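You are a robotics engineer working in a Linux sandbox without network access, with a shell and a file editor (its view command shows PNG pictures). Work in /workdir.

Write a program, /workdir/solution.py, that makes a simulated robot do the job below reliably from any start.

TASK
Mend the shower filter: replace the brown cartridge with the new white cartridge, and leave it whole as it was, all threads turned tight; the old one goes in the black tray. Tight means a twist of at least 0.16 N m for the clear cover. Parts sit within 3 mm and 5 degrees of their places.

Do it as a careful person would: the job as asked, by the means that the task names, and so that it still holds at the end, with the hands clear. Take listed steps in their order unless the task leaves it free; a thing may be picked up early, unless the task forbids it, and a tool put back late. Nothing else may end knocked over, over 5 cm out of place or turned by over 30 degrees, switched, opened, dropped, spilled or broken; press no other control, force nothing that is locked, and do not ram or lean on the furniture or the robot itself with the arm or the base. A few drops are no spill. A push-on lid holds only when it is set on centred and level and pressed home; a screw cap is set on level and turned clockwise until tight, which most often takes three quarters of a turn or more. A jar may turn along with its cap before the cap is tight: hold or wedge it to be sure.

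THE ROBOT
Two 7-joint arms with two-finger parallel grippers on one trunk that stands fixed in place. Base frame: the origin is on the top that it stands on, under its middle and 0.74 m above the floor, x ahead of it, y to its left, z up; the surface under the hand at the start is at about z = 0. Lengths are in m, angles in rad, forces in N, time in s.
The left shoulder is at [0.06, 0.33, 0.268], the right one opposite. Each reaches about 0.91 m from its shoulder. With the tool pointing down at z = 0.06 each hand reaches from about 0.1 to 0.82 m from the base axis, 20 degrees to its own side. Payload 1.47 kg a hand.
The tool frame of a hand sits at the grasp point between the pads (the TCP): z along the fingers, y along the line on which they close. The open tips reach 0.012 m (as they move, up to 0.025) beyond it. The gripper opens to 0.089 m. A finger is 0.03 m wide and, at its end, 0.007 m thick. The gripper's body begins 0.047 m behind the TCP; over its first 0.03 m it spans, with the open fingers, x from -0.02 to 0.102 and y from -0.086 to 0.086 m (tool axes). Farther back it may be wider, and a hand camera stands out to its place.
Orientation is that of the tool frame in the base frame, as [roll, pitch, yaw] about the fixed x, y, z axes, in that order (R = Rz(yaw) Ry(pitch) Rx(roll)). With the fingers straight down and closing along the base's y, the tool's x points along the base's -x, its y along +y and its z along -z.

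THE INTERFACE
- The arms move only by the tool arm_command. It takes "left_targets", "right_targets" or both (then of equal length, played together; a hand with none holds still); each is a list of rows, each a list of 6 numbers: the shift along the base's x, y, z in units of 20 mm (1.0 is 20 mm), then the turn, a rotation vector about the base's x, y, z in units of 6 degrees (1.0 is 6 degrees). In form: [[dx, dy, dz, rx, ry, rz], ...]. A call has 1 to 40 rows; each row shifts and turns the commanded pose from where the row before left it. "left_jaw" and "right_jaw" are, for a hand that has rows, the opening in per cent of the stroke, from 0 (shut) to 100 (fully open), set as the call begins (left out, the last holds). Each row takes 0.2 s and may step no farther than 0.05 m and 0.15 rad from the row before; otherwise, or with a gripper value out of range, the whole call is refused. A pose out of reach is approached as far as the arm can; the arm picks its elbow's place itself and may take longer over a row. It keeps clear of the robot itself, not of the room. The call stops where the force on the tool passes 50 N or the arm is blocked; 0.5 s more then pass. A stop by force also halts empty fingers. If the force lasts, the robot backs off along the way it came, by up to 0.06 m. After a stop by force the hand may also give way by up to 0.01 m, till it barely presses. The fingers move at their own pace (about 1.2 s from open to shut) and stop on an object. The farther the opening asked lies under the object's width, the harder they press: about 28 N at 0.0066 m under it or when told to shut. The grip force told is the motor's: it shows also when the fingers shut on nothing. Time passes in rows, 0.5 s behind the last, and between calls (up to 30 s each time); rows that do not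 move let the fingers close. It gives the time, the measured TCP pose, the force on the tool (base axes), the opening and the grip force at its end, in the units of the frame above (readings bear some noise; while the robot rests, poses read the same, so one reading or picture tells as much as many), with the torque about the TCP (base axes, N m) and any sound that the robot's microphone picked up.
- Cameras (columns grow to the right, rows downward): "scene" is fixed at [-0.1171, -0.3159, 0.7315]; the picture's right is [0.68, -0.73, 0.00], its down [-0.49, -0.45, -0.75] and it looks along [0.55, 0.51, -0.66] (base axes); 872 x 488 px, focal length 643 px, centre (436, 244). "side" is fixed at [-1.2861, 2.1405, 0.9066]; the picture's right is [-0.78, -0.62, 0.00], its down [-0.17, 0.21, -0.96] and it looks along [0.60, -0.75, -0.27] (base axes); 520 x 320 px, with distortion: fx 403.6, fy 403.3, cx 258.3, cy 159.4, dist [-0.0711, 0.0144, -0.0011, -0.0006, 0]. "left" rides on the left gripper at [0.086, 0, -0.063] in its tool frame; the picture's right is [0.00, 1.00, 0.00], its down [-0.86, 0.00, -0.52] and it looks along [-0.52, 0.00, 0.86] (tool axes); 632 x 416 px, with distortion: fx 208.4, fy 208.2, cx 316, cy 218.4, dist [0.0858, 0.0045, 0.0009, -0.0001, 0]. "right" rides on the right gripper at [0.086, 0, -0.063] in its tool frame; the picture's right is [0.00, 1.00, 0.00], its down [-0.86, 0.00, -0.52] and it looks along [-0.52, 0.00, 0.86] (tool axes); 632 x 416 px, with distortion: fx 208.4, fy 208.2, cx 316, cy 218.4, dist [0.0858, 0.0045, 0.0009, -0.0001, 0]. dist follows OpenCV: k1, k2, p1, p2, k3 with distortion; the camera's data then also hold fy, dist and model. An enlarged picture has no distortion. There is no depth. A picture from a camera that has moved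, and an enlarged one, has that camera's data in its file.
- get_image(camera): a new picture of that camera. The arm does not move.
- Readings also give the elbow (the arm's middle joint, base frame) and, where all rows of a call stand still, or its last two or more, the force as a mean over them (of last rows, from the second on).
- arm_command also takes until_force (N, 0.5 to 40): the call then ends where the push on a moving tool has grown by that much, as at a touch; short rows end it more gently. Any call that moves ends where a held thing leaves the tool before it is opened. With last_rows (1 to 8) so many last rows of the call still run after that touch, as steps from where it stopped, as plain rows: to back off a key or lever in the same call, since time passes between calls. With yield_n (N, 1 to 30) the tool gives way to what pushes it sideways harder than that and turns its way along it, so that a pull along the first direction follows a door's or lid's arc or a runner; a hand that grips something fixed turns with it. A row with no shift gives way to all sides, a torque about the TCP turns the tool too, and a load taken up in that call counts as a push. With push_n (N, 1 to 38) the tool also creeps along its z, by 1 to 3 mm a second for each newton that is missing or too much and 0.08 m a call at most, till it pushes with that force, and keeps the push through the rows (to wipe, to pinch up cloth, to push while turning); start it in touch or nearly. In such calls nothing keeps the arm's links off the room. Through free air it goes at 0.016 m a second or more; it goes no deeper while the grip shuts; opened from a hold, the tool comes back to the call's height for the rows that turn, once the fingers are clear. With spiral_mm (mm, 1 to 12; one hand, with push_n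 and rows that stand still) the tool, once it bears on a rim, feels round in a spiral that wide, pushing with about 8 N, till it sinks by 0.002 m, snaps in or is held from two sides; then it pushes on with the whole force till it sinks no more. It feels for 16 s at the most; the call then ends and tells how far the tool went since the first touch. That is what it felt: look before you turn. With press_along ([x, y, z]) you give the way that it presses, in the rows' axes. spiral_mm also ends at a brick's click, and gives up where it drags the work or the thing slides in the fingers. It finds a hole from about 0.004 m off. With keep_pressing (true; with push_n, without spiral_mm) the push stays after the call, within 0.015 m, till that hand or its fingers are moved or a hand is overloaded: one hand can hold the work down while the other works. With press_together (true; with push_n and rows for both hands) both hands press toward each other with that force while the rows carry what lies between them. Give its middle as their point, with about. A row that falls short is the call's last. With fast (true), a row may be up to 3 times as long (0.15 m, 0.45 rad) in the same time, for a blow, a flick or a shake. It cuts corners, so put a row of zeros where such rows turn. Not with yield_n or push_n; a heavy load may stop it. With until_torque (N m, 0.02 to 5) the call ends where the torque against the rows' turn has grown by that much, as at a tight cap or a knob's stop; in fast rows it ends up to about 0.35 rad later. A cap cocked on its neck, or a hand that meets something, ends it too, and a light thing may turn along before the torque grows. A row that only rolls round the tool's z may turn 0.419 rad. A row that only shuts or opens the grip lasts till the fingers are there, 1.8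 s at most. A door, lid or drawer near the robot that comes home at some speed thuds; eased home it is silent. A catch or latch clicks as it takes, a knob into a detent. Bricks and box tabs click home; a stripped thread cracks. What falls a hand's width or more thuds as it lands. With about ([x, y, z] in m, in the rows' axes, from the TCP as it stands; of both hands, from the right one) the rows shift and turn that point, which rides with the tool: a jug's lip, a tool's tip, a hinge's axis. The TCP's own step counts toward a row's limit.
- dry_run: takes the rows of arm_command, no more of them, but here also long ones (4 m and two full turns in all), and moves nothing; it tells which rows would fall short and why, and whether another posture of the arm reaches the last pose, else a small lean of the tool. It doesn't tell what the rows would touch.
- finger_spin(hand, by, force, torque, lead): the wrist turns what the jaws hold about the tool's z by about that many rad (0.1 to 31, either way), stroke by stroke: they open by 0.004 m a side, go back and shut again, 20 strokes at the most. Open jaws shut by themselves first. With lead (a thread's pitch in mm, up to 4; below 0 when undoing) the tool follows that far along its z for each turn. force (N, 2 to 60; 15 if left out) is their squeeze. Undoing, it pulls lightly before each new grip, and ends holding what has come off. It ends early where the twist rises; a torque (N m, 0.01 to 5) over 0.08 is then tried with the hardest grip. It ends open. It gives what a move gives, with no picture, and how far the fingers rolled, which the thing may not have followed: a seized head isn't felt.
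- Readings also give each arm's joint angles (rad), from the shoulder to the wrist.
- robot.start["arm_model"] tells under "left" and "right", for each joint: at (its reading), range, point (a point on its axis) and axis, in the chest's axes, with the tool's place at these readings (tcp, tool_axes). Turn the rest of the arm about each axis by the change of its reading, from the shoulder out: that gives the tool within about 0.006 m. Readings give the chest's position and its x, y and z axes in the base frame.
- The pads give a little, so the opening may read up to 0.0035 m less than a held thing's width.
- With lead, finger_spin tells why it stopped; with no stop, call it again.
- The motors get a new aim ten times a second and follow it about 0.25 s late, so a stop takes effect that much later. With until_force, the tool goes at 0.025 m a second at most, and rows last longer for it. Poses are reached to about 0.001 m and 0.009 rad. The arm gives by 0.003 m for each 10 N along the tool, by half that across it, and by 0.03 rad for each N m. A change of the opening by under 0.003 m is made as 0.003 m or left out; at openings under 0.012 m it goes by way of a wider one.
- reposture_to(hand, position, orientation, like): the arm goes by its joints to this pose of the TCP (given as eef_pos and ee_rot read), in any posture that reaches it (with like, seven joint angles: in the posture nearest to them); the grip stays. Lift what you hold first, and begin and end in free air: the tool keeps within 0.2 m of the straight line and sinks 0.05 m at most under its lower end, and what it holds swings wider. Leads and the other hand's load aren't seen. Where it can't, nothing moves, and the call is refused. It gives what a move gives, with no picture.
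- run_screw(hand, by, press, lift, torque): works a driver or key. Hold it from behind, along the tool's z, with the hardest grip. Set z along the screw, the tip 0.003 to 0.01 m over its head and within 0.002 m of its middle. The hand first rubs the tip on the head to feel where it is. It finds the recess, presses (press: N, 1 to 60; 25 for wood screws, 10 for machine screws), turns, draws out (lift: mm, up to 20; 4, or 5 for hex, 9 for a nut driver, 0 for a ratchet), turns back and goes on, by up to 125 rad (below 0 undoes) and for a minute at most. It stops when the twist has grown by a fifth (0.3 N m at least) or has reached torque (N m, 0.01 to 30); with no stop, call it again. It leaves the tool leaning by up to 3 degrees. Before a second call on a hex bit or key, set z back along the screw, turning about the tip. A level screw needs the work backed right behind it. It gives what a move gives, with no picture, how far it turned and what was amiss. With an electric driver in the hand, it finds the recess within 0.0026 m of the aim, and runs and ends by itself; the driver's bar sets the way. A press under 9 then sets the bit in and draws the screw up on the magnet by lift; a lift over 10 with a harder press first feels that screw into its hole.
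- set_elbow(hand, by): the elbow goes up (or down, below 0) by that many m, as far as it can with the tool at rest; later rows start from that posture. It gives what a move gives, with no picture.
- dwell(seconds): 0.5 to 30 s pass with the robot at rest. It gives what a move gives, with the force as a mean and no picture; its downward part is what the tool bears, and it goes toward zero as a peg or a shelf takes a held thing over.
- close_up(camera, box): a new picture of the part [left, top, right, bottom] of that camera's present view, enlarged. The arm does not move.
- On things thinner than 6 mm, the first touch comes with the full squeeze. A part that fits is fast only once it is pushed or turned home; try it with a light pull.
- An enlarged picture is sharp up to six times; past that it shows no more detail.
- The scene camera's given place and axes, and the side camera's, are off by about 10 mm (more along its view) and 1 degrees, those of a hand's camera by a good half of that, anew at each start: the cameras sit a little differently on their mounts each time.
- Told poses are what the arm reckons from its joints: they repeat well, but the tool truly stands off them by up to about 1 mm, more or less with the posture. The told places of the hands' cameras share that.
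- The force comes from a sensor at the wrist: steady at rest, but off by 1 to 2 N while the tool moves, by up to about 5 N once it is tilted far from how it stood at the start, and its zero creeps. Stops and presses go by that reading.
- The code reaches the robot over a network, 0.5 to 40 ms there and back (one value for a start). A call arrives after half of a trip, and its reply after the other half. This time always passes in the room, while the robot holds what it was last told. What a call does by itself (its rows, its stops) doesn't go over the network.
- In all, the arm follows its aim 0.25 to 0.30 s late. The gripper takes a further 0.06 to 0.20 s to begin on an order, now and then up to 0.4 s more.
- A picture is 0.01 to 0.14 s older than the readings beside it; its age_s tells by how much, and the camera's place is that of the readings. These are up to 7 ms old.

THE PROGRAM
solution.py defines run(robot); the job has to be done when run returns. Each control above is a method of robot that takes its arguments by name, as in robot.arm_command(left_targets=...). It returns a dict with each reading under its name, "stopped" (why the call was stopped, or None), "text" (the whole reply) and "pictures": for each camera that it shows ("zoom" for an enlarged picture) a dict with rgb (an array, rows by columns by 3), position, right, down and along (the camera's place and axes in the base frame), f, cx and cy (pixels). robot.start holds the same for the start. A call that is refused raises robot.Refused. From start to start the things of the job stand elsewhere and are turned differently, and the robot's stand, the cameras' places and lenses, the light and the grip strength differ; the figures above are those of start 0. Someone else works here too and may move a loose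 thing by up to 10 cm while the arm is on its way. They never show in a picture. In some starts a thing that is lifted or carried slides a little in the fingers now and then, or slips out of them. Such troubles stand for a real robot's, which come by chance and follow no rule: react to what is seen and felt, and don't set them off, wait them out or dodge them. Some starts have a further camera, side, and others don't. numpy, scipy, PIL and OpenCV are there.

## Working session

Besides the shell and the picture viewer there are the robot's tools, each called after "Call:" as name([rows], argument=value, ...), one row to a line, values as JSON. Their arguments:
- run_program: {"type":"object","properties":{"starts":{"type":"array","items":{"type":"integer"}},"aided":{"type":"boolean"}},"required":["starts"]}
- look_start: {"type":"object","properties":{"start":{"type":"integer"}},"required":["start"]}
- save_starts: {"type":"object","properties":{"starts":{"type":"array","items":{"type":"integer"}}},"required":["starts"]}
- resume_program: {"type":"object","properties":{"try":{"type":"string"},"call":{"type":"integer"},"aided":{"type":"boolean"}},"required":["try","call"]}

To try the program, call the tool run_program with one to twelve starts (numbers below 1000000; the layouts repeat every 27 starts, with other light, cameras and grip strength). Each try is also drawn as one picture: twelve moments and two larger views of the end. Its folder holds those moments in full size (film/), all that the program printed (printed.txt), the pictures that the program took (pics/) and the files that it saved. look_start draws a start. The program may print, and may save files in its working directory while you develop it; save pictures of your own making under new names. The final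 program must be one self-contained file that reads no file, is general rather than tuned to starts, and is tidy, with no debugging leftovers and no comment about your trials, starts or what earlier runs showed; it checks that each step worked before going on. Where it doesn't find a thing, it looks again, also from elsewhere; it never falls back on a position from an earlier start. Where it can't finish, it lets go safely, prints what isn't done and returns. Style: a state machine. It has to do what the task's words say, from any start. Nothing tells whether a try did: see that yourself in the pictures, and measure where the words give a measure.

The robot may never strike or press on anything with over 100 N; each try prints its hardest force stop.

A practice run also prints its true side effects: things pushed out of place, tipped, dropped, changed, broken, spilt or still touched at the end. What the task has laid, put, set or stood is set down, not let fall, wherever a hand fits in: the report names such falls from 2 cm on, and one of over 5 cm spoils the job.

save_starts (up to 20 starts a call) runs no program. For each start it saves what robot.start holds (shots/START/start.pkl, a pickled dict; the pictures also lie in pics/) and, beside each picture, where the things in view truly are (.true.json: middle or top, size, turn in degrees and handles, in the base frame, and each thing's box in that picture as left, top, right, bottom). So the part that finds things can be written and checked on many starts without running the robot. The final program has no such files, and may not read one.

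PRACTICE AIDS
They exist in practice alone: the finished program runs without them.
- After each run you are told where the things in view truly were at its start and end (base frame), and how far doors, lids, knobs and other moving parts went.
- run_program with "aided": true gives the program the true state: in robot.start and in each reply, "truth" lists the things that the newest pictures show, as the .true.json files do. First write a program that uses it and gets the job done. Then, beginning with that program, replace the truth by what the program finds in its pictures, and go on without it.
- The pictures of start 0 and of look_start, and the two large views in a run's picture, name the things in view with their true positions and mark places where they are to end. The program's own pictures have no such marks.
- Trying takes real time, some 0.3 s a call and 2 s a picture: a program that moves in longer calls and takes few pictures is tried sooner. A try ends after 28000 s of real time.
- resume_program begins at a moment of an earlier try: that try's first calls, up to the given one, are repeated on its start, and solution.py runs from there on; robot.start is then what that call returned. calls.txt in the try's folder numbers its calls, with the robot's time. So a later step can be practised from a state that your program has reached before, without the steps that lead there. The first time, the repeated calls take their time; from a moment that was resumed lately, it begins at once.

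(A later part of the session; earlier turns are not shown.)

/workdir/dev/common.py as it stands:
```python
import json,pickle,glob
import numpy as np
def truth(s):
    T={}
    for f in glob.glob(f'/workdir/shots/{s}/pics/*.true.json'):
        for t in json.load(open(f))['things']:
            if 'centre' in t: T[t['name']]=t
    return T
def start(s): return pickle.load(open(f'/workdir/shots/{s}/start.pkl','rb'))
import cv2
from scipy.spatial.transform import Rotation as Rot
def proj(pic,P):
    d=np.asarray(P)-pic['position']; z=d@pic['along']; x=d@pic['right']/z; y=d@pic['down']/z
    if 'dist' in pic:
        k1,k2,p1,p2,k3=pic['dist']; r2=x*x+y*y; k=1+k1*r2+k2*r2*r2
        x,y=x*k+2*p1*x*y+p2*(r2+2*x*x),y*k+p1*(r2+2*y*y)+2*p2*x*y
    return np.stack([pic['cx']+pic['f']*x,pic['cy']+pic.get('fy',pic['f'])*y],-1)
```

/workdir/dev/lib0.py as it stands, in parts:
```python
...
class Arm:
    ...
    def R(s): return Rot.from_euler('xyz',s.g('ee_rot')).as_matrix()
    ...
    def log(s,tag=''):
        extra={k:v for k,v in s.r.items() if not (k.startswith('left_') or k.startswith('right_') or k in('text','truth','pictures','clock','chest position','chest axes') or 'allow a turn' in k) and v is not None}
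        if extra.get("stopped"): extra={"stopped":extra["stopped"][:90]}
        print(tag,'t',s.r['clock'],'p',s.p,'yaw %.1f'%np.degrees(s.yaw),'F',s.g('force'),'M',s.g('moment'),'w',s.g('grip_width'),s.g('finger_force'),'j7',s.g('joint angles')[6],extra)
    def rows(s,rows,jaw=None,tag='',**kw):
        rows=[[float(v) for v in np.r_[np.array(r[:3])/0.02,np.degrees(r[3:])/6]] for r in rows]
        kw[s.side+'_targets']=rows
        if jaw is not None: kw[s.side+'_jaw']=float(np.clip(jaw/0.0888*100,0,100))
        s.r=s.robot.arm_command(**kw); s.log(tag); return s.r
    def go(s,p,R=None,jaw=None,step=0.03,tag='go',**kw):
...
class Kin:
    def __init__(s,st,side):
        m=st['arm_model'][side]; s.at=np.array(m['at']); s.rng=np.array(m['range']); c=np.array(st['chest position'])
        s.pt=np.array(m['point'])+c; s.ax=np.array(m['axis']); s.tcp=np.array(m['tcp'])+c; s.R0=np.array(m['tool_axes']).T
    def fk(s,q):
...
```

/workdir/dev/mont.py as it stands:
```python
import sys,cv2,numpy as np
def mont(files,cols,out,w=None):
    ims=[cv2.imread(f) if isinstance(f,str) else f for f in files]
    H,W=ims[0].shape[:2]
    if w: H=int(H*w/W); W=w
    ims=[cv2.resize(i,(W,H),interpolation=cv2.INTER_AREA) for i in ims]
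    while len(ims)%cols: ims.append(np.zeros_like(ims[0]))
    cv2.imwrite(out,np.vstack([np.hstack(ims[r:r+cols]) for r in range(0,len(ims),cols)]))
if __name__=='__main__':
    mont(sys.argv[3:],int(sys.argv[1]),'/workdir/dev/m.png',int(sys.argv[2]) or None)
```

View /workdir/dev/m.png

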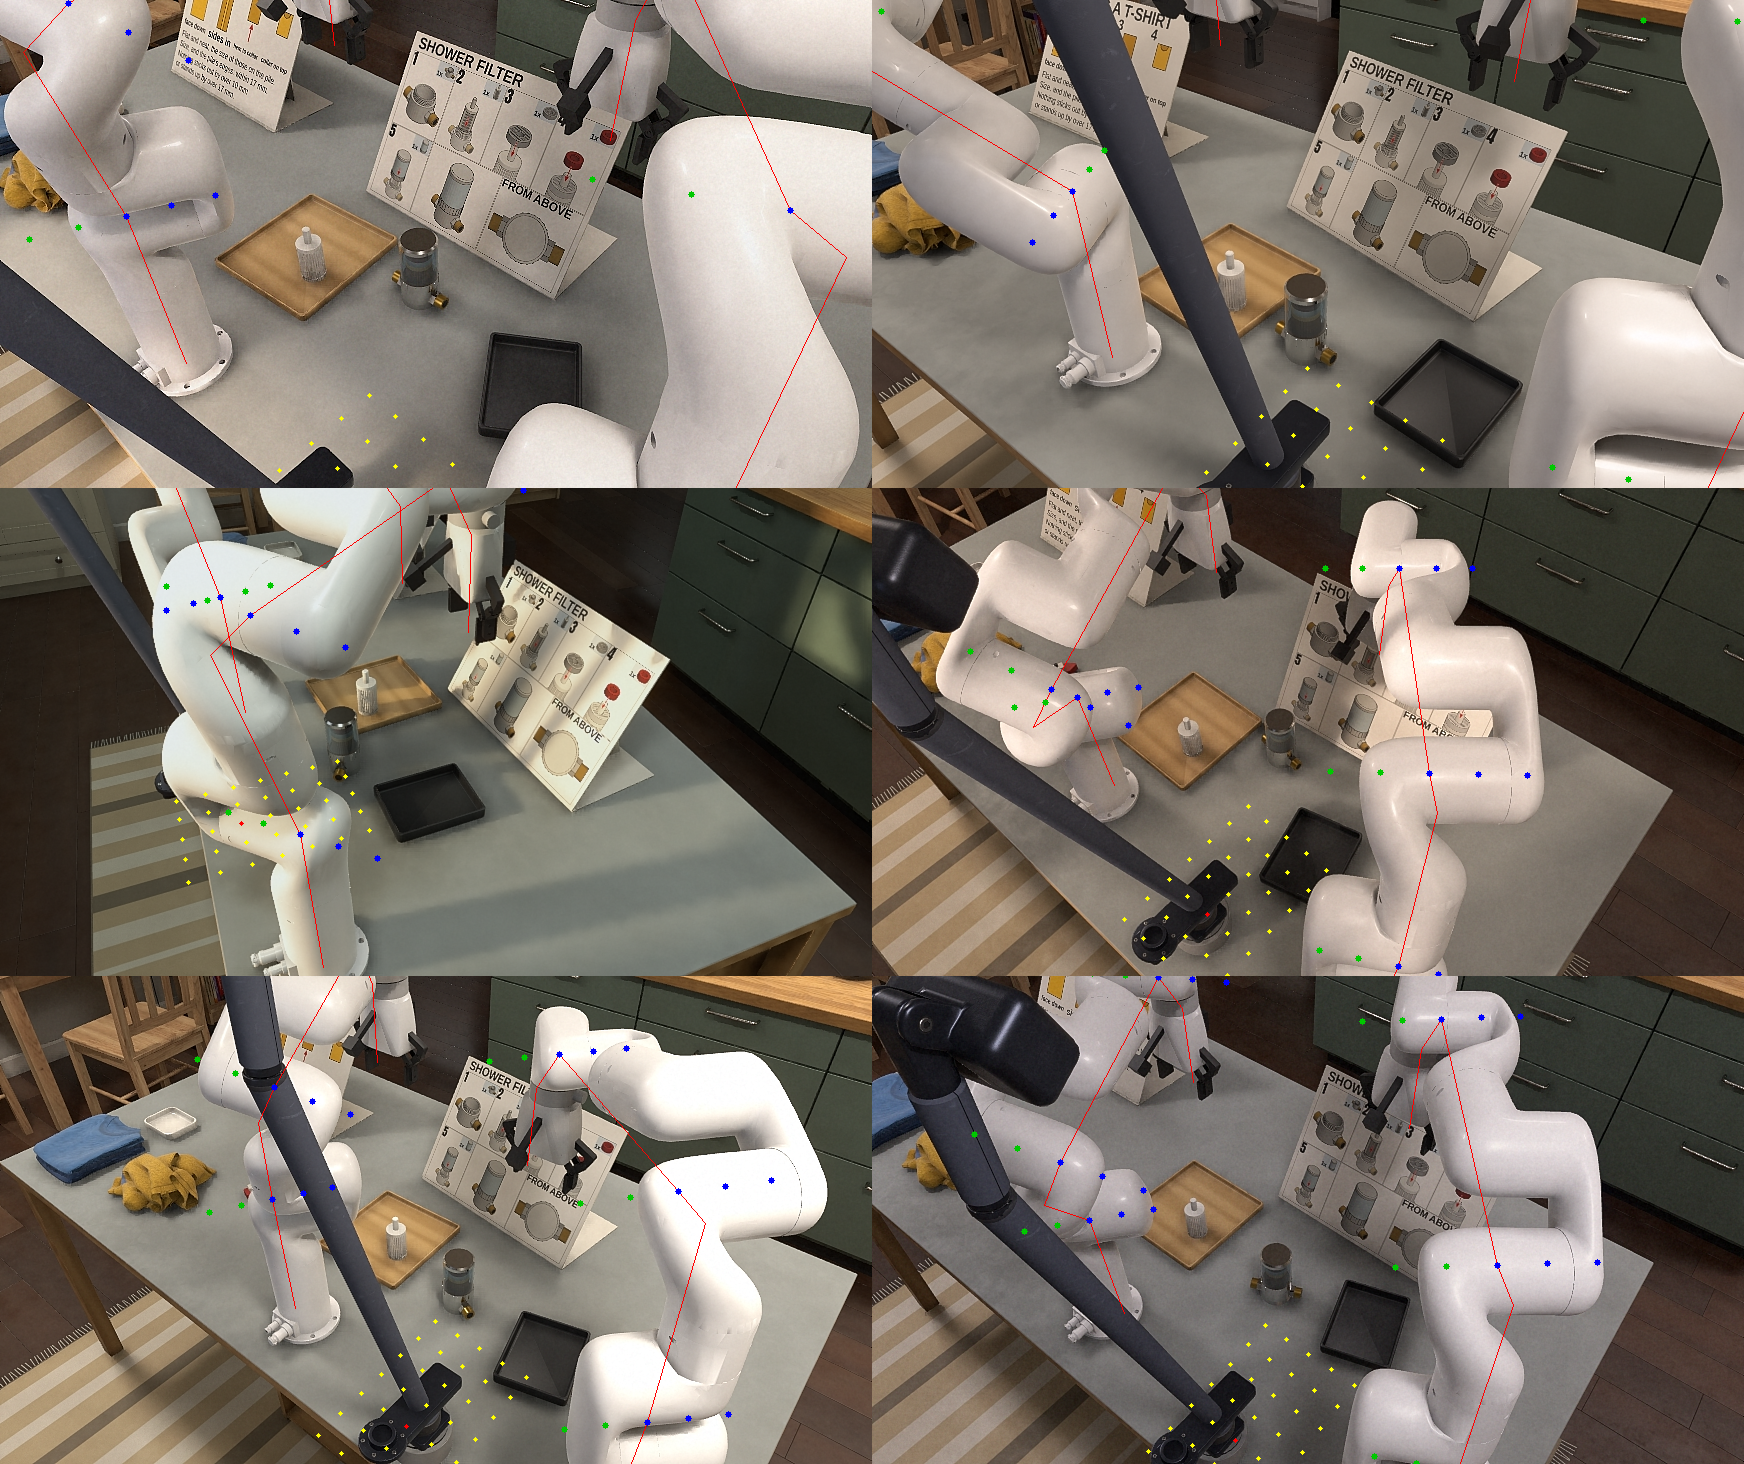

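```bash
mkdir -p /workdir/dev/src; cd /workdir/dev/src; cat > p1.py <<'E'
"""Replace the cartridge of a shower filter with a two-armed robot.

The filter is a stack: body, cartridge (push fit), sieve (loose), seal (push
fit) and a screwed cover.  One hand, the worker, handles the parts from above;
the other, the helper, holds the filter down while the push fits are pulled.
Things are found by matching their outlines in the hand cameras' pictures.
The job itself is the state machine in class Job.
"""
from dataclasses import dataclass, field, replace
from itertools import product

import cv2
import numpy as np
from scipy.spatial.transform import Rotation

X, Y, Z = np.eye(3)
DEG = np.pi / 180


class Stuck(Exception):
    """A step cannot be carried out."""


class NoWay(Stuck):
    """An arm has no clear posture or path for a move."""


class Dropped(Exception):
    """A part has left the fingers."""


# ---------------------------------------------------------------- geometry

def turn(axis, angle):
    """Rotation matrices about a unit axis, one for each angle."""
    cross = np.cross(np.eye(3), axis)
    angle = np.asarray(angle, float)[..., None, None]
    return np.eye(3) + np.sin(angle) * cross + (1 - np.cos(angle)) * (cross @ cross)


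def apply(rotation, vector):
    return (rotation @ np.asarray(vector)[..., None])[..., 0]


def inverse(rotation):
    return np.swapaxes(rotation, -1, -2)


def norm(vector):
    return np.linalg.norm(vector, axis=-1)


def unit(vector):
    return vector / np.maximum(norm(vector), 1e-12)[..., None]


def wrap(angle):
    return (angle + np.pi) % (2 * np.pi) - np.pi


def at_height(point, z):
    return np.array([point[0], point[1], z])


def hand_axes(heading, lean=0.0):
    """Tool axes with the fingers down, leaning toward where the camera looks."""
    return turn(Z, heading) @ turn(Y, -lean) @ np.diag([-1.0, 1.0, -1.0])


def tip_reach(opening):
    """How far the finger tips stand beyond the TCP; they swing on 55 mm links."""
    return np.sqrt(0.055 ** 2 - ((opening - 0.017) / 2) ** 2) - 0.0296


# ------------------------------------------------------------------ things

@dataclass(frozen=True)
class Part:
    radius: float
    height: float
    seat: float        # height of its underside in the whole filter
    mouth: float       # height at which it meets the part that takes it
    grip_at: float     # height of the finger tips over its underside
    grip_width: float


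OLD, NEW, SIEVE, SEAL, COVER = "brown cartridge", "white cartridge", "sieve", "seal", "cover"
BODY, SCRAP, SPARES, LEAFLET = "filter", "black tray", "spares tray", "leaflet"
PARTS = {
    OLD: Part(0.020, 0.097, 0.012, 0.047, 0.076, 0.0115),
    NEW: Part(0.020, 0.097, 0.012, 0.047, 0.046, 0.040),
    SIEVE: Part(0.020, 0.010, 0.082, 0.109, 0.0015, 0.040),
    SEAL: Part(0.0135, 0.010, 0.092, 0.109, 0.0015, 0.027),
    COVER: Part(0.029, 0.085, 0.035, 0.109, 0.042, 0.058),
}
TRAYS = {SCRAP: (0.065, 0.080, 0.022), SPARES: (0.105, 0.1125, 0.016)}  # half sides, height
TRAY_FLOOR, TRAY_WALL = 0.005, 0.008
DRUM = 0.070  # height of a cartridge without its stem
SHEET_HALF, SHEET_FOOT, SHEET_TOP = 0.21, np.array([0, -0.0965, 0.002]), np.array([0, 0.045, 0.265])


@dataclass
class Thing:
    kind: str
    foot: np.ndarray  # the middle of its underside
    axes: np.ndarray = field(default_factory=lambda: np.eye(3))
    stack: tuple = ()  # the parts that are mounted on the filter's body

    @property
    def middle(self):
        return self.foot + self.axes[:, 2] * (PARTS[self.kind].height / 2 if self.kind in PARTS else 0)

    @property
    def tilt(self):
        return np.arccos(np.clip(self.axes[2, 2], -1, 1))

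    @property
    def yaw(self):
        return np.arctan2(self.axes[1, 0], self.axes[0, 0])

    def solids(self):
        """Boxes (three half sizes) and cylinders (two), with middle and axes."""
        square = np.eye(3)
        if self.kind in PARTS:
            part = PARTS[self.kind]
            return [((part.radius, part.height / 2), Z * part.height / 2, square)]
        if self.kind == BODY:
            mounted = [PARTS[name] for name in self.stack]
            return [((0.029, 0.0235), Z * 0.0235, square), ((0.049, 0.013, 0.016), Z * 0.016, square)] + [
                ((p.radius, p.height / 2), Z * (p.seat + p.height / 2), square) for p in mounted]
        if self.kind in TRAYS:
            a, b, h = TRAYS[self.kind]
            w = TRAY_WALL / 2
            return ([((a, b, TRAY_FLOOR), np.zeros(3), square)]
                    + [((w, b, h), X * s * (a - w), square) for s in (-1, 1)]
                    + [((a, w, h), Y * s * (b - w), square) for s in (-1, 1)])
        slope = SHEET_TOP - SHEET_FOOT
        return [((SHEET_HALF, norm(slope) / 2, 0.006), SHEET_FOOT + slope / 2,
                 turn(X, np.arctan2(slope[2], slope[1]))),
                ((SHEET_HALF, 0.05, 0.15), Y * 0.045, square)]

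    def distance(self, points):
        """Signed distance of points from the thing's surface."""
        local = (points - self.foot) @ self.axes
        nearest = np.inf
        for half, middle, axes in self.solids():
            p = np.abs((local - middle) @ axes)
            if len(half) == 2:
                p = np.stack([norm(p[..., :2]), p[..., 2]], -1)
            out = p - half
            nearest = np.minimum(nearest, norm(np.maximum(out, 0)) + np.minimum(out.max(-1), 0))
        return nearest


# -------------------------------------------------------------------- arms

STROKE = 0.0888
GIVE = 0.0003  # m per N along the tool
# Balls that cover the right arm with all joints at zero: link, x, y, z from the shoulder, radius.
LINK_BALLS = np.array([
    (0, 0, 0, -.22, .06), (0, 0, 0, -.16, .055), (0, 0, 0, -.11, .055),
    (1, 0, .02, -.07, .06), (1, 0, .075, -.04, .055), (1, 0, .07, 0, .06),
    (2, 0, -.01, 0, .065), (2, 0, 0, .07, .06), (2, 0, 0, .13, .06),
    (3, 0, 0, .18, .06), (3, .03, .03, .24, .055), (3, .0525, .025, .293, .055),
    (3, .0525, -.03, .293, .055), (4, .0525, -.07, .293, .058), (4, .015, -.08, .35, .05),
    (4, -.025, -.07, .41, .055), (4, -.025, -.01, .41, .055), (4, -.025, 0, .46, .05),
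    (5, -.025, 0, .51, .05), (5, -.025, -.05, .57, .045), (5, -.025, -.062, .6355, .048),
    (6, -.025, -.02, .6355, .047), (6, -.025, .028, .6355, .047), (6, -.065, .018, .6355, .047),
    (6, -.101, 0, .625, .043), (6, -.101, 0, .668, .042)])
# Balls that cover the gripper's body, the box on its back and the camera, in tool axes.
HAND_BALLS = np.array([
    (0, 0, -.172, .044), (0, .012, -.13, .038), (0, -.012, -.13, .038),
    (0, .022, -.095, .033), (0, -.022, -.095, .033),
    (0, .03, -.066, .025), (0, 0, -.066, .025), (0, -.03, -.066, .025),
    (-.042, .007, -.093, .018), (-.042, -.007, -.093, .018), (-.042, 0, -.11, .02),
    (.06, 0, -.11, .013), (.094, 0, -.083, .021)])
MAST_BALLS = np.array([(.01, 0, .03, .06)] + [(-.4 * z + .03, 0, z, .04) for z in np.arange(.08, .7, .05)])


class Arm:
    """Kinematics, readings and plain moves of one arm."""

    def __init__(self, robot, side, readings):
        self.robot, self.side, self.readings = robot, side, readings
        model = robot.start["arm_model"][side]
        chest = np.array(robot.start["chest position"])
        self.limits = np.array(model["range"])
        self.pivots, self.spindles = np.array(model["point"]) + chest, unit(np.array(model["axis"]))
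        frames = self.frames(-np.array(model["at"]))
        self.pivots = np.array([r @ p + t for (r, t), p in zip(frames, self.pivots)])
        self.spindles = np.round([r @ a for (r, _), a in zip(frames, self.spindles)])
        rotation, shift = frames[7]
        self.zero_tcp = rotation @ (model["tcp"] + chest) + shift
        self.zero_axes = np.round(rotation @ np.array(model["tool_axes"]).T)
        self.shoulder = self.pivots[0]
        self.sense = self.spindles[0, 2]  # the arms are mirror images
        self.outward = np.sign(self.shoulder[1])
        self.load = None          # the held part, as a Thing in tool axes
        self.mount = np.zeros(6)  # correction of the camera's told place and axes
        self.calibrated = False

    # Kinematics, each for any array of postures.

    def frames(self, q):
        rotation, shift = turn(Z, 0 * q[..., 0]), 0 * q[..., :3]
        frames = [(rotation, shift)]
        for i, (pivot, spindle) in enumerate(zip(self.pivots, self.spindles)):
            step = turn(spindle, q[..., i])
            shift = shift + apply(rotation, pivot - step @ pivot)
            rotation = rotation @ step
            frames.append((rotation, shift))
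        return frames

    def pose_at(self, q):
        rotation, shift = self.frames(q)[7]
        return rotation @ self.zero_tcp + shift, rotation @ self.zero_axes

    def postures(self, tcp, axes, roll):
        """The four postures that give a tool pose with the last joint at roll; NaN for none."""
        upper, fore = self.pivots[3] - self.shoulder, self.pivots[5] - self.pivots[3]
        wrist = axes @ self.zero_axes.T @ turn(Z, -self.sense * roll)
        span = tcp - wrist @ (self.zero_tcp - self.pivots[5]) - self.shoulder
        with np.errstate(invalid="ignore", divide="ignore"):
            bend = np.arccos((norm(span) ** 2 - upper @ upper - fore @ fore) / (2 * norm(upper) * norm(fore)))
            q4 = bend + np.arctan2(upper[0], upper[2]) - np.arctan2(fore[0], fore[2])
            chord, line, hinge = unit(upper + turn(Y, q4) @ fore), unit(span), wrist[..., 1]
            slant = q4 - np.arctan2(chord[..., 0], chord[..., 2])
            along = (hinge * line).sum(-1)
            across = hinge - along[..., None] * line
            cosine = (-along / np.tan(slant) / norm(across))[..., None]
            sine = np.sqrt(1 - cosine ** 2)
        flat = np.stack([chord, np.cross(Y, chord), np.broadcast_to(Y, chord.shape)], -2)
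        found = []
        for elbow, flip in product((-1, 1), repeat=2):
            normal = cosine * unit(across) + elbow * sine * np.cross(line, unit(across))
            ball = np.stack([line, normal, np.cross(line, normal)], -1) @ flat
            rest = inverse(ball @ turn(Y, q4)) @ wrist
            found.append(np.stack([
                self.sense * np.arctan2(flip * ball[..., 1, 2], flip * ball[..., 0, 2]),
                flip * np.arccos(np.clip(ball[..., 2, 2], -1, 1)),
                self.sense * np.arctan2(flip * ball[..., 2, 1], -flip * ball[..., 2, 0]),
                q4,
                self.sense * np.arctan2(-rest[..., 0, 1], rest[..., 1, 1]),
                np.arctan2(-rest[..., 2, 0], rest[..., 2, 2]),
                np.broadcast_to(wrap(roll), q4.shape)], -1))
        return np.array(found)

    def easy_roll(self, tcp, axes):
        """The last joint's angle that turns the wrist toward the shoulder."""
        back = apply(self.zero_axes @ inverse(axes), self.shoulder - tcp)
        return -self.sense * np.arctan2(back[..., 1], back[..., 0])

    def balls(self, q, opening=None):
        """Middles, radii and links of the balls round the arm; fingers and load are link 8."""
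        opening = self.opening if opening is None else opening
        tip, half = tip_reach(opening), opening / 2
        knuckles = [(0, s * (half + out), z, radius) for s in (-1, 1) for out, z, radius in
                    ((0.034, 2 * tip - 0.092, 0.013), (0.012, tip - 0.05, 0.016))]
        fingers = [(x, s * (half + 0.004), tip - back, 0.007) for s, x, back in
                   product((-1, 1), (-0.009, 0.009), (0.007, 0.025))]
        if self.load:
            part = PARTS[self.load.kind]
            end = min(part.radius, part.height / 2)
            fingers += [(*(self.load.foot + self.load.axes[:, 2] * h), part.radius)
                        for h in np.linspace(end, part.height - end, 3)]
        hand = np.vstack([HAND_BALLS, knuckles, fingers])
        middles = np.vstack([LINK_BALLS[:, 1:4] * (1, -self.outward, 1) + self.shoulder,
                             hand[:, :3] @ self.zero_axes.T + self.zero_tcp])
        links = np.r_[LINK_BALLS[:, 0], [7] * (len(hand) - len(fingers)), [8] * len(fingers)]
        placed = [middles[np.minimum(links, 7) == i] @ inverse(rotation) + shift[..., None, :]
                  for i, (rotation, shift) in enumerate(self.frames(q))]
        return np.concatenate(placed, -2), np.r_[LINK_BALLS[:, 4], hand[:, 3]], links

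    # Readings.

    def read(self, name):
        return np.array(self.readings[f"{self.side}_{name}"], float)

    tcp = property(lambda self: self.read("eef_pos"))
    axes = property(lambda self: Rotation.from_euler("xyz", self.read("ee_rot")).as_matrix())
    heading = property(lambda self: np.arctan2(-self.axes[0, 1], self.axes[1, 1]))
    joints = property(lambda self: self.read("joint angles"))
    opening = property(lambda self: float(self.read("grip_width")))
    push = property(lambda self: self.read("force")[2])
    twist = property(lambda self: self.read("moment")[2])

    def carried(self):
        """The held part in base axes."""
        return Thing(self.load.kind, self.tcp + self.axes @ self.load.foot, self.axes @ self.load.axes)

    def take(self, thing):
        self.load = Thing(thing.kind, (thing.foot - self.tcp) @ self.axes, self.axes.T @ thing.axes)

    # Moves.

    def call(self, control, **arguments):
        reply = getattr(self.robot, control)(**arguments)
        self.readings.update(reply)
        if self.load and self.opening < 0.005:
            lost, self.load = self.carried(), None
            raise Dropped(lost)
        return reply

    def rows(self, steps, **options):
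        """Play steps (shift in m, turn in rad); tell whether they ran to their end."""
        options[f"{self.side}_targets"] = (np.array(steps) / np.repeat([0.02, 6 * DEG], 3)).tolist()
        return not self.call("arm_command", **options)["stopped"]

    def rest(self, rows=2, **options):
        self.rows(np.zeros((rows, 6)), **options)

    def jaw(self, opening):
        self.rest(1, **{f"{self.side}_jaw": float(np.clip(100 * opening / STROKE, 0, 100))})

    def glide(self, tcp, axes=None, pace=0.02, **options):
        """Move in a straight line, by pace in each row."""
        swing = np.zeros(3) if axes is None else Rotation.from_matrix(axes @ self.axes.T).as_rotvec()
        count = int(np.clip(np.ceil(max(norm(tcp - self.tcp) / pace, norm(swing) / 0.12)), 1, 40))
        return self.rows([np.r_[tcp - self.tcp, swing] / count] * count, **options)

    def rise(self, by, pace=0.02):
        self.glide(self.tcp + Z * by, pace=pace)

    def settle(self, tcp, axes):
        """Reach a pose in free air as exactly as the arm can."""
        for _ in range(4):
            if norm(tcp - self.tcp) < 0.0004 and norm(axes[:, 2] - self.axes[:, 2]) < 0.005:
                break
            self.glide(tcp, axes, pace=0.01)

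    def feel(self, tcp, force=4.0, axes=None, pace=0.004):
        """Move until the pose is reached or something holds the tool; tell which."""
        for _ in range(4):
            before = self.tcp
            if self.glide(tcp, axes, pace, until_force=force):
                return norm(tcp - self.tcp) < 0.003 + GIVE * force
            if norm(self.tcp - before) < 0.001:
                break
        return False

    def spin(self, angle, pace=0.4, **options):
        """Turn the upright tool counterclockwise as seen from above."""
        count = max(1, int(np.ceil(abs(angle) / pace)))
        return self.rows([np.r_[0, 0, 0, Z * angle / count]] * count, **options)

    def ease(self, to=0.0):
        """Take back the downward push that the arm's give has stored."""
        for _ in range(3):
            if self.push < to + 1.5:
                break
            self.rows([np.r_[Z * GIVE * (self.push - to), 0, 0, 0]])


# ---------------------------------------------------------------- planning

@dataclass
class Plan:
    cost: float
    option: int
    poses: list
    postures: np.ndarray


class Planner:
    """Chooses postures and joint paths that keep the arms off the things and each other."""

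    def __init__(self, arms, things):
        self.arms, self.things = arms, things
        self.random = np.random.default_rng(0)

    def other(self, arm):
        return next(a for a in self.arms if a is not arm)

    def clearance(self, arm, q, opening=None, touching=(), other_q=None):
        """The narrowest gap for each posture; the gripper may meet the things in touching."""
        middles, radii, links = arm.balls(q, opening)
        gaps = middles[..., 2] - radii
        gaps[..., links == 8] = 1.0 if touching else gaps[..., links == 8]
        for name, thing in self.things.items():
            points = middles
            if touching and thing.kind in TRAYS:  # fingers may go down to a tray's floor
                points = middles.copy()
                points[..., links == 8, 2] = np.maximum(points[..., links == 8, 2], radii[links == 8] + 0.016)
            gap = thing.distance(points) - radii
            if name in touching:
                gap[..., links >= 7] = 1.0
            gaps = np.minimum(gaps, gap)
        least = gaps[..., links >= 2].min(-1)

        def between(mine, theirs, their_radii):
            a = middles[..., mine, :]
            square = (a * a).sum(-1)[..., None] + (theirs * theirs).sum(-1)[..., None, :] - 2 * a @ inverse(theirs)
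            return (np.sqrt(np.abs(square)) - radii[mine, None] - their_radii).min((-1, -2))

        other = self.other(arm)
        theirs, their_radii, _ = other.balls(other.joints if other_q is None else other_q)
        trunk = links <= 2
        return np.min([least, between(links >= 2, theirs, their_radii) - 0.008,
                       between(links >= 2, MAST_BALLS[:, :3], MAST_BALLS[:, 3]) - 0.008,
                       between(links >= 6, middles[..., trunk, :], radii[trunk])], 0)

    def plans(self, arm, options, rolls=(0, -0.3, 0.3), bias=0.0, other_q=None, **context):
        """Clear postures, best first, for options that each are a short run of tool poses."""
        tcp = np.array([[pose[0] for pose in option] for option in options])
        axes = np.array([[pose[1] for pose in option] for option in options])
        roll = arm.easy_roll(tcp[:, :1], axes[:, :1]) + np.array(rolls)[:, None, None]
        q = arm.postures(tcp, axes, roll).reshape(-1, tcp.shape[1], 7)
        option = np.arange(len(q)) % len(options)
        slack = np.minimum(q - arm.limits[:, 0], arm.limits[:, 1] - q).min((1, 2))
        change = np.ptp(q, axis=1).max(-1)
        keep = (slack > 0.08) & (change < 1.0) & (q[..., 3].min(1) > 0.7)
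        q, option, slack, change = q[keep], option[keep], slack[keep], change[keep]
        if not len(q):
            return []
        if other_q is not None and other_q.ndim > 1:
            other_q = other_q[option, None]
        gap = self.clearance(arm, q, other_q=other_q, **context).min(1)
        rotation, shift = arm.frames(q[:, -1])[3]
        elbow = (rotation @ arm.pivots[3] + shift)[:, 2]
        cost = (0.06 / np.clip(gap, 0.001, 0.04) + 0.1 / np.minimum(slack, 0.5) + change - 4 * elbow
                + 0.5 * np.abs(q[:, 0, 2]) + 0.15 * norm(q[:, 0] - arm.joints)
                + np.broadcast_to(bias, len(options))[option])
        return [Plan(cost[i], option[i], options[option[i]], q[i]) for i in np.argsort(cost) if gap[i] > 0.003]

    def raised(self, arm, q, by):
        """The posture near q with the tool that much higher, or q if there is none."""
        tcp, axes = arm.pose_at(q)
        near = arm.postures(tcp + Z * by, axes, q[6] + np.linspace(-0.3, 0.3, 13)).reshape(-1, 7)
        near = near[((near > arm.limits[:, 0] + 0.05) & (near < arm.limits[:, 1] - 0.05)).all(1)]
        return near[np.argmin(norm(near - q))] if len(near) else q

    def route(self, arm, goal):
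        """Postures that lead to the goal by clear straight lines of the joints, or None."""
        start = arm.joints
        ends = np.array([start, goal])
        end_gaps, (end_tcps, end_axes) = self.clearance(arm, ends), arm.pose_at(ends)

        def clear(stops):
            q = np.vstack([np.linspace(a, b, 3 + int(norm(b - a) / 0.06)) for a, b in zip([start] + stops, stops)])
            tcp, axes = arm.pose_at(q)
            wanted = (end_gaps - 0.003 + 0.1 * norm(tcp[:, None] - end_tcps)).min(1)
            level = not arm.load or axes[:, 2, 2].max() < end_axes[:, 2, 2].max() + 0.12
            return level and (self.clearance(arm, q) > np.minimum(wanted, 0.022)).all()

        lifts = [[]] + [[self.raised(arm, q, by) for q in which] for by in (0.05, 0.11, 0.2)
                        for which in ([start], [goal], [start, goal])]
        for stops in lifts:
            if clear(stops + [goal]):
                return stops + [goal]
        first, last = self.raised(arm, start, 0.11), self.raised(arm, goal, 0.11)
        for spread in np.linspace(0.1, 1.0, 150):
            via = (first + last) / 2 + self.random.normal(0, spread, 7)
            via = np.clip(via, arm.limits[:, 0] + 0.1, arm.limits[:, 1] - 0.1)
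            for stops in ([via, goal], [first, via, last, goal]):
                if clear(stops):
                    return stops
        return None

    def travel(self, arm, plans):
        """Take the arm to the first posture of the best plan that it can get to."""
        for plan in plans[:8]:
            stops = self.route(arm, plan.postures[0])
            try:
                if stops and all(self.swing(arm, q) for q in stops):
                    return plan
            except arm.robot.Refused:
                continue
        raise NoWay(f"the {arm.side} arm has no clear way")

    def swing(self, arm, goal):
        """Follow a straight line of the joints, in pieces so short that the robot keeps to it."""
        line = arm.pose_at(np.linspace(arm.joints, goal, 12))[0]
        bulge = norm(line - np.linspace(line[0], line[-1], 12)).max()
        if bulge > 0.12 or line[:, 2].min() < line[[0, -1], 2].min() - 0.03:
            return self.swing(arm, (arm.joints + goal) / 2) and self.swing(arm, goal)
        tcp, axes = arm.pose_at(goal)
        if np.abs(goal - arm.joints).max() > 0.01:
            arm.call("reposture_to", hand=arm.side, position=tcp.tolist(), like=goal.tolist(),
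                     orientation=Rotation.from_matrix(axes).as_euler("xyz").tolist())
        return norm(arm.tcp - tcp) < 0.01 and np.abs(goal - arm.joints).max() < 0.5

E
cd ..; cat > a2.py <<'E'
from common import *
from mont import mont
import sys,time,types; sys.path.insert(0,'src')
from p1 import *
np.set_printoptions(precision=3,suppress=True,linewidth=200)
ims=[]
def mk(s):
    st=start(s); rb=types.SimpleNamespace(start=st); rd=dict(st)
    return st,[Arm(rb,x,rd) for x in('left','right')]
for s in (5,2,21,1):
    st,arms=mk(s); pic=st['pictures']['scene']; I=pic['rgb'][...,::-1].copy()
    for a in arms:
        q=a.joints; p,R=a.pose_at(q); P=a.postures(p,R,q[6]); print(np.abs(p-a.tcp).max(),np.nanmin(np.abs(P-q).max(1)))
        m,r,l=a.balls(q)
        for c,rr in zip(m,r):
            z=(c-pic['position'])@pic['along']
            if z>0.1: cv2.circle(I,tuple(proj(pic,c).astype(int)),int(rr*pic['f']/z),(0,0,255),1)
    for b in MAST_BALLS:
        z=(b[:3]-pic['position'])@pic['along']
        if z>0.1: cv2.circle(I,tuple(proj(pic,b[:3]).astype(int)),int(b[3]*pic['f']/z),(0,255,255),1)
    L=truth(s)['shower filter leaflet']; R=turn(Z,L['yaw']*DEG); c=at_height(L['centre'],0)
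    Q=np.array([SHEET_FOOT-X*.21,SHEET_FOOT+X*.21,SHEET_TOP+X*.21,SHEET_TOP-X*.21])@R.T+c
    cv2.polylines(I,[proj(pic,Q).astype(int)],True,(0,255,0),1)
    ims.append(I)
mont(ims,2,'m.png')
E
python3 a2.py
```

```text
6.42085026796857e-05 0.0002630116730695242
0.0006397441331932735 0.0006181735938494692
0.0003534535535281158 0.000293910924682117
0.0005991778731404308 0.0006248889540995117
0.0004963786320176244 0.0004146388707543247
0.00032546313252124204 0.002458715535492706
0.0006893109761117733 0.002054628427942684
0.0005121876341835918 0.00023546953199593545
```

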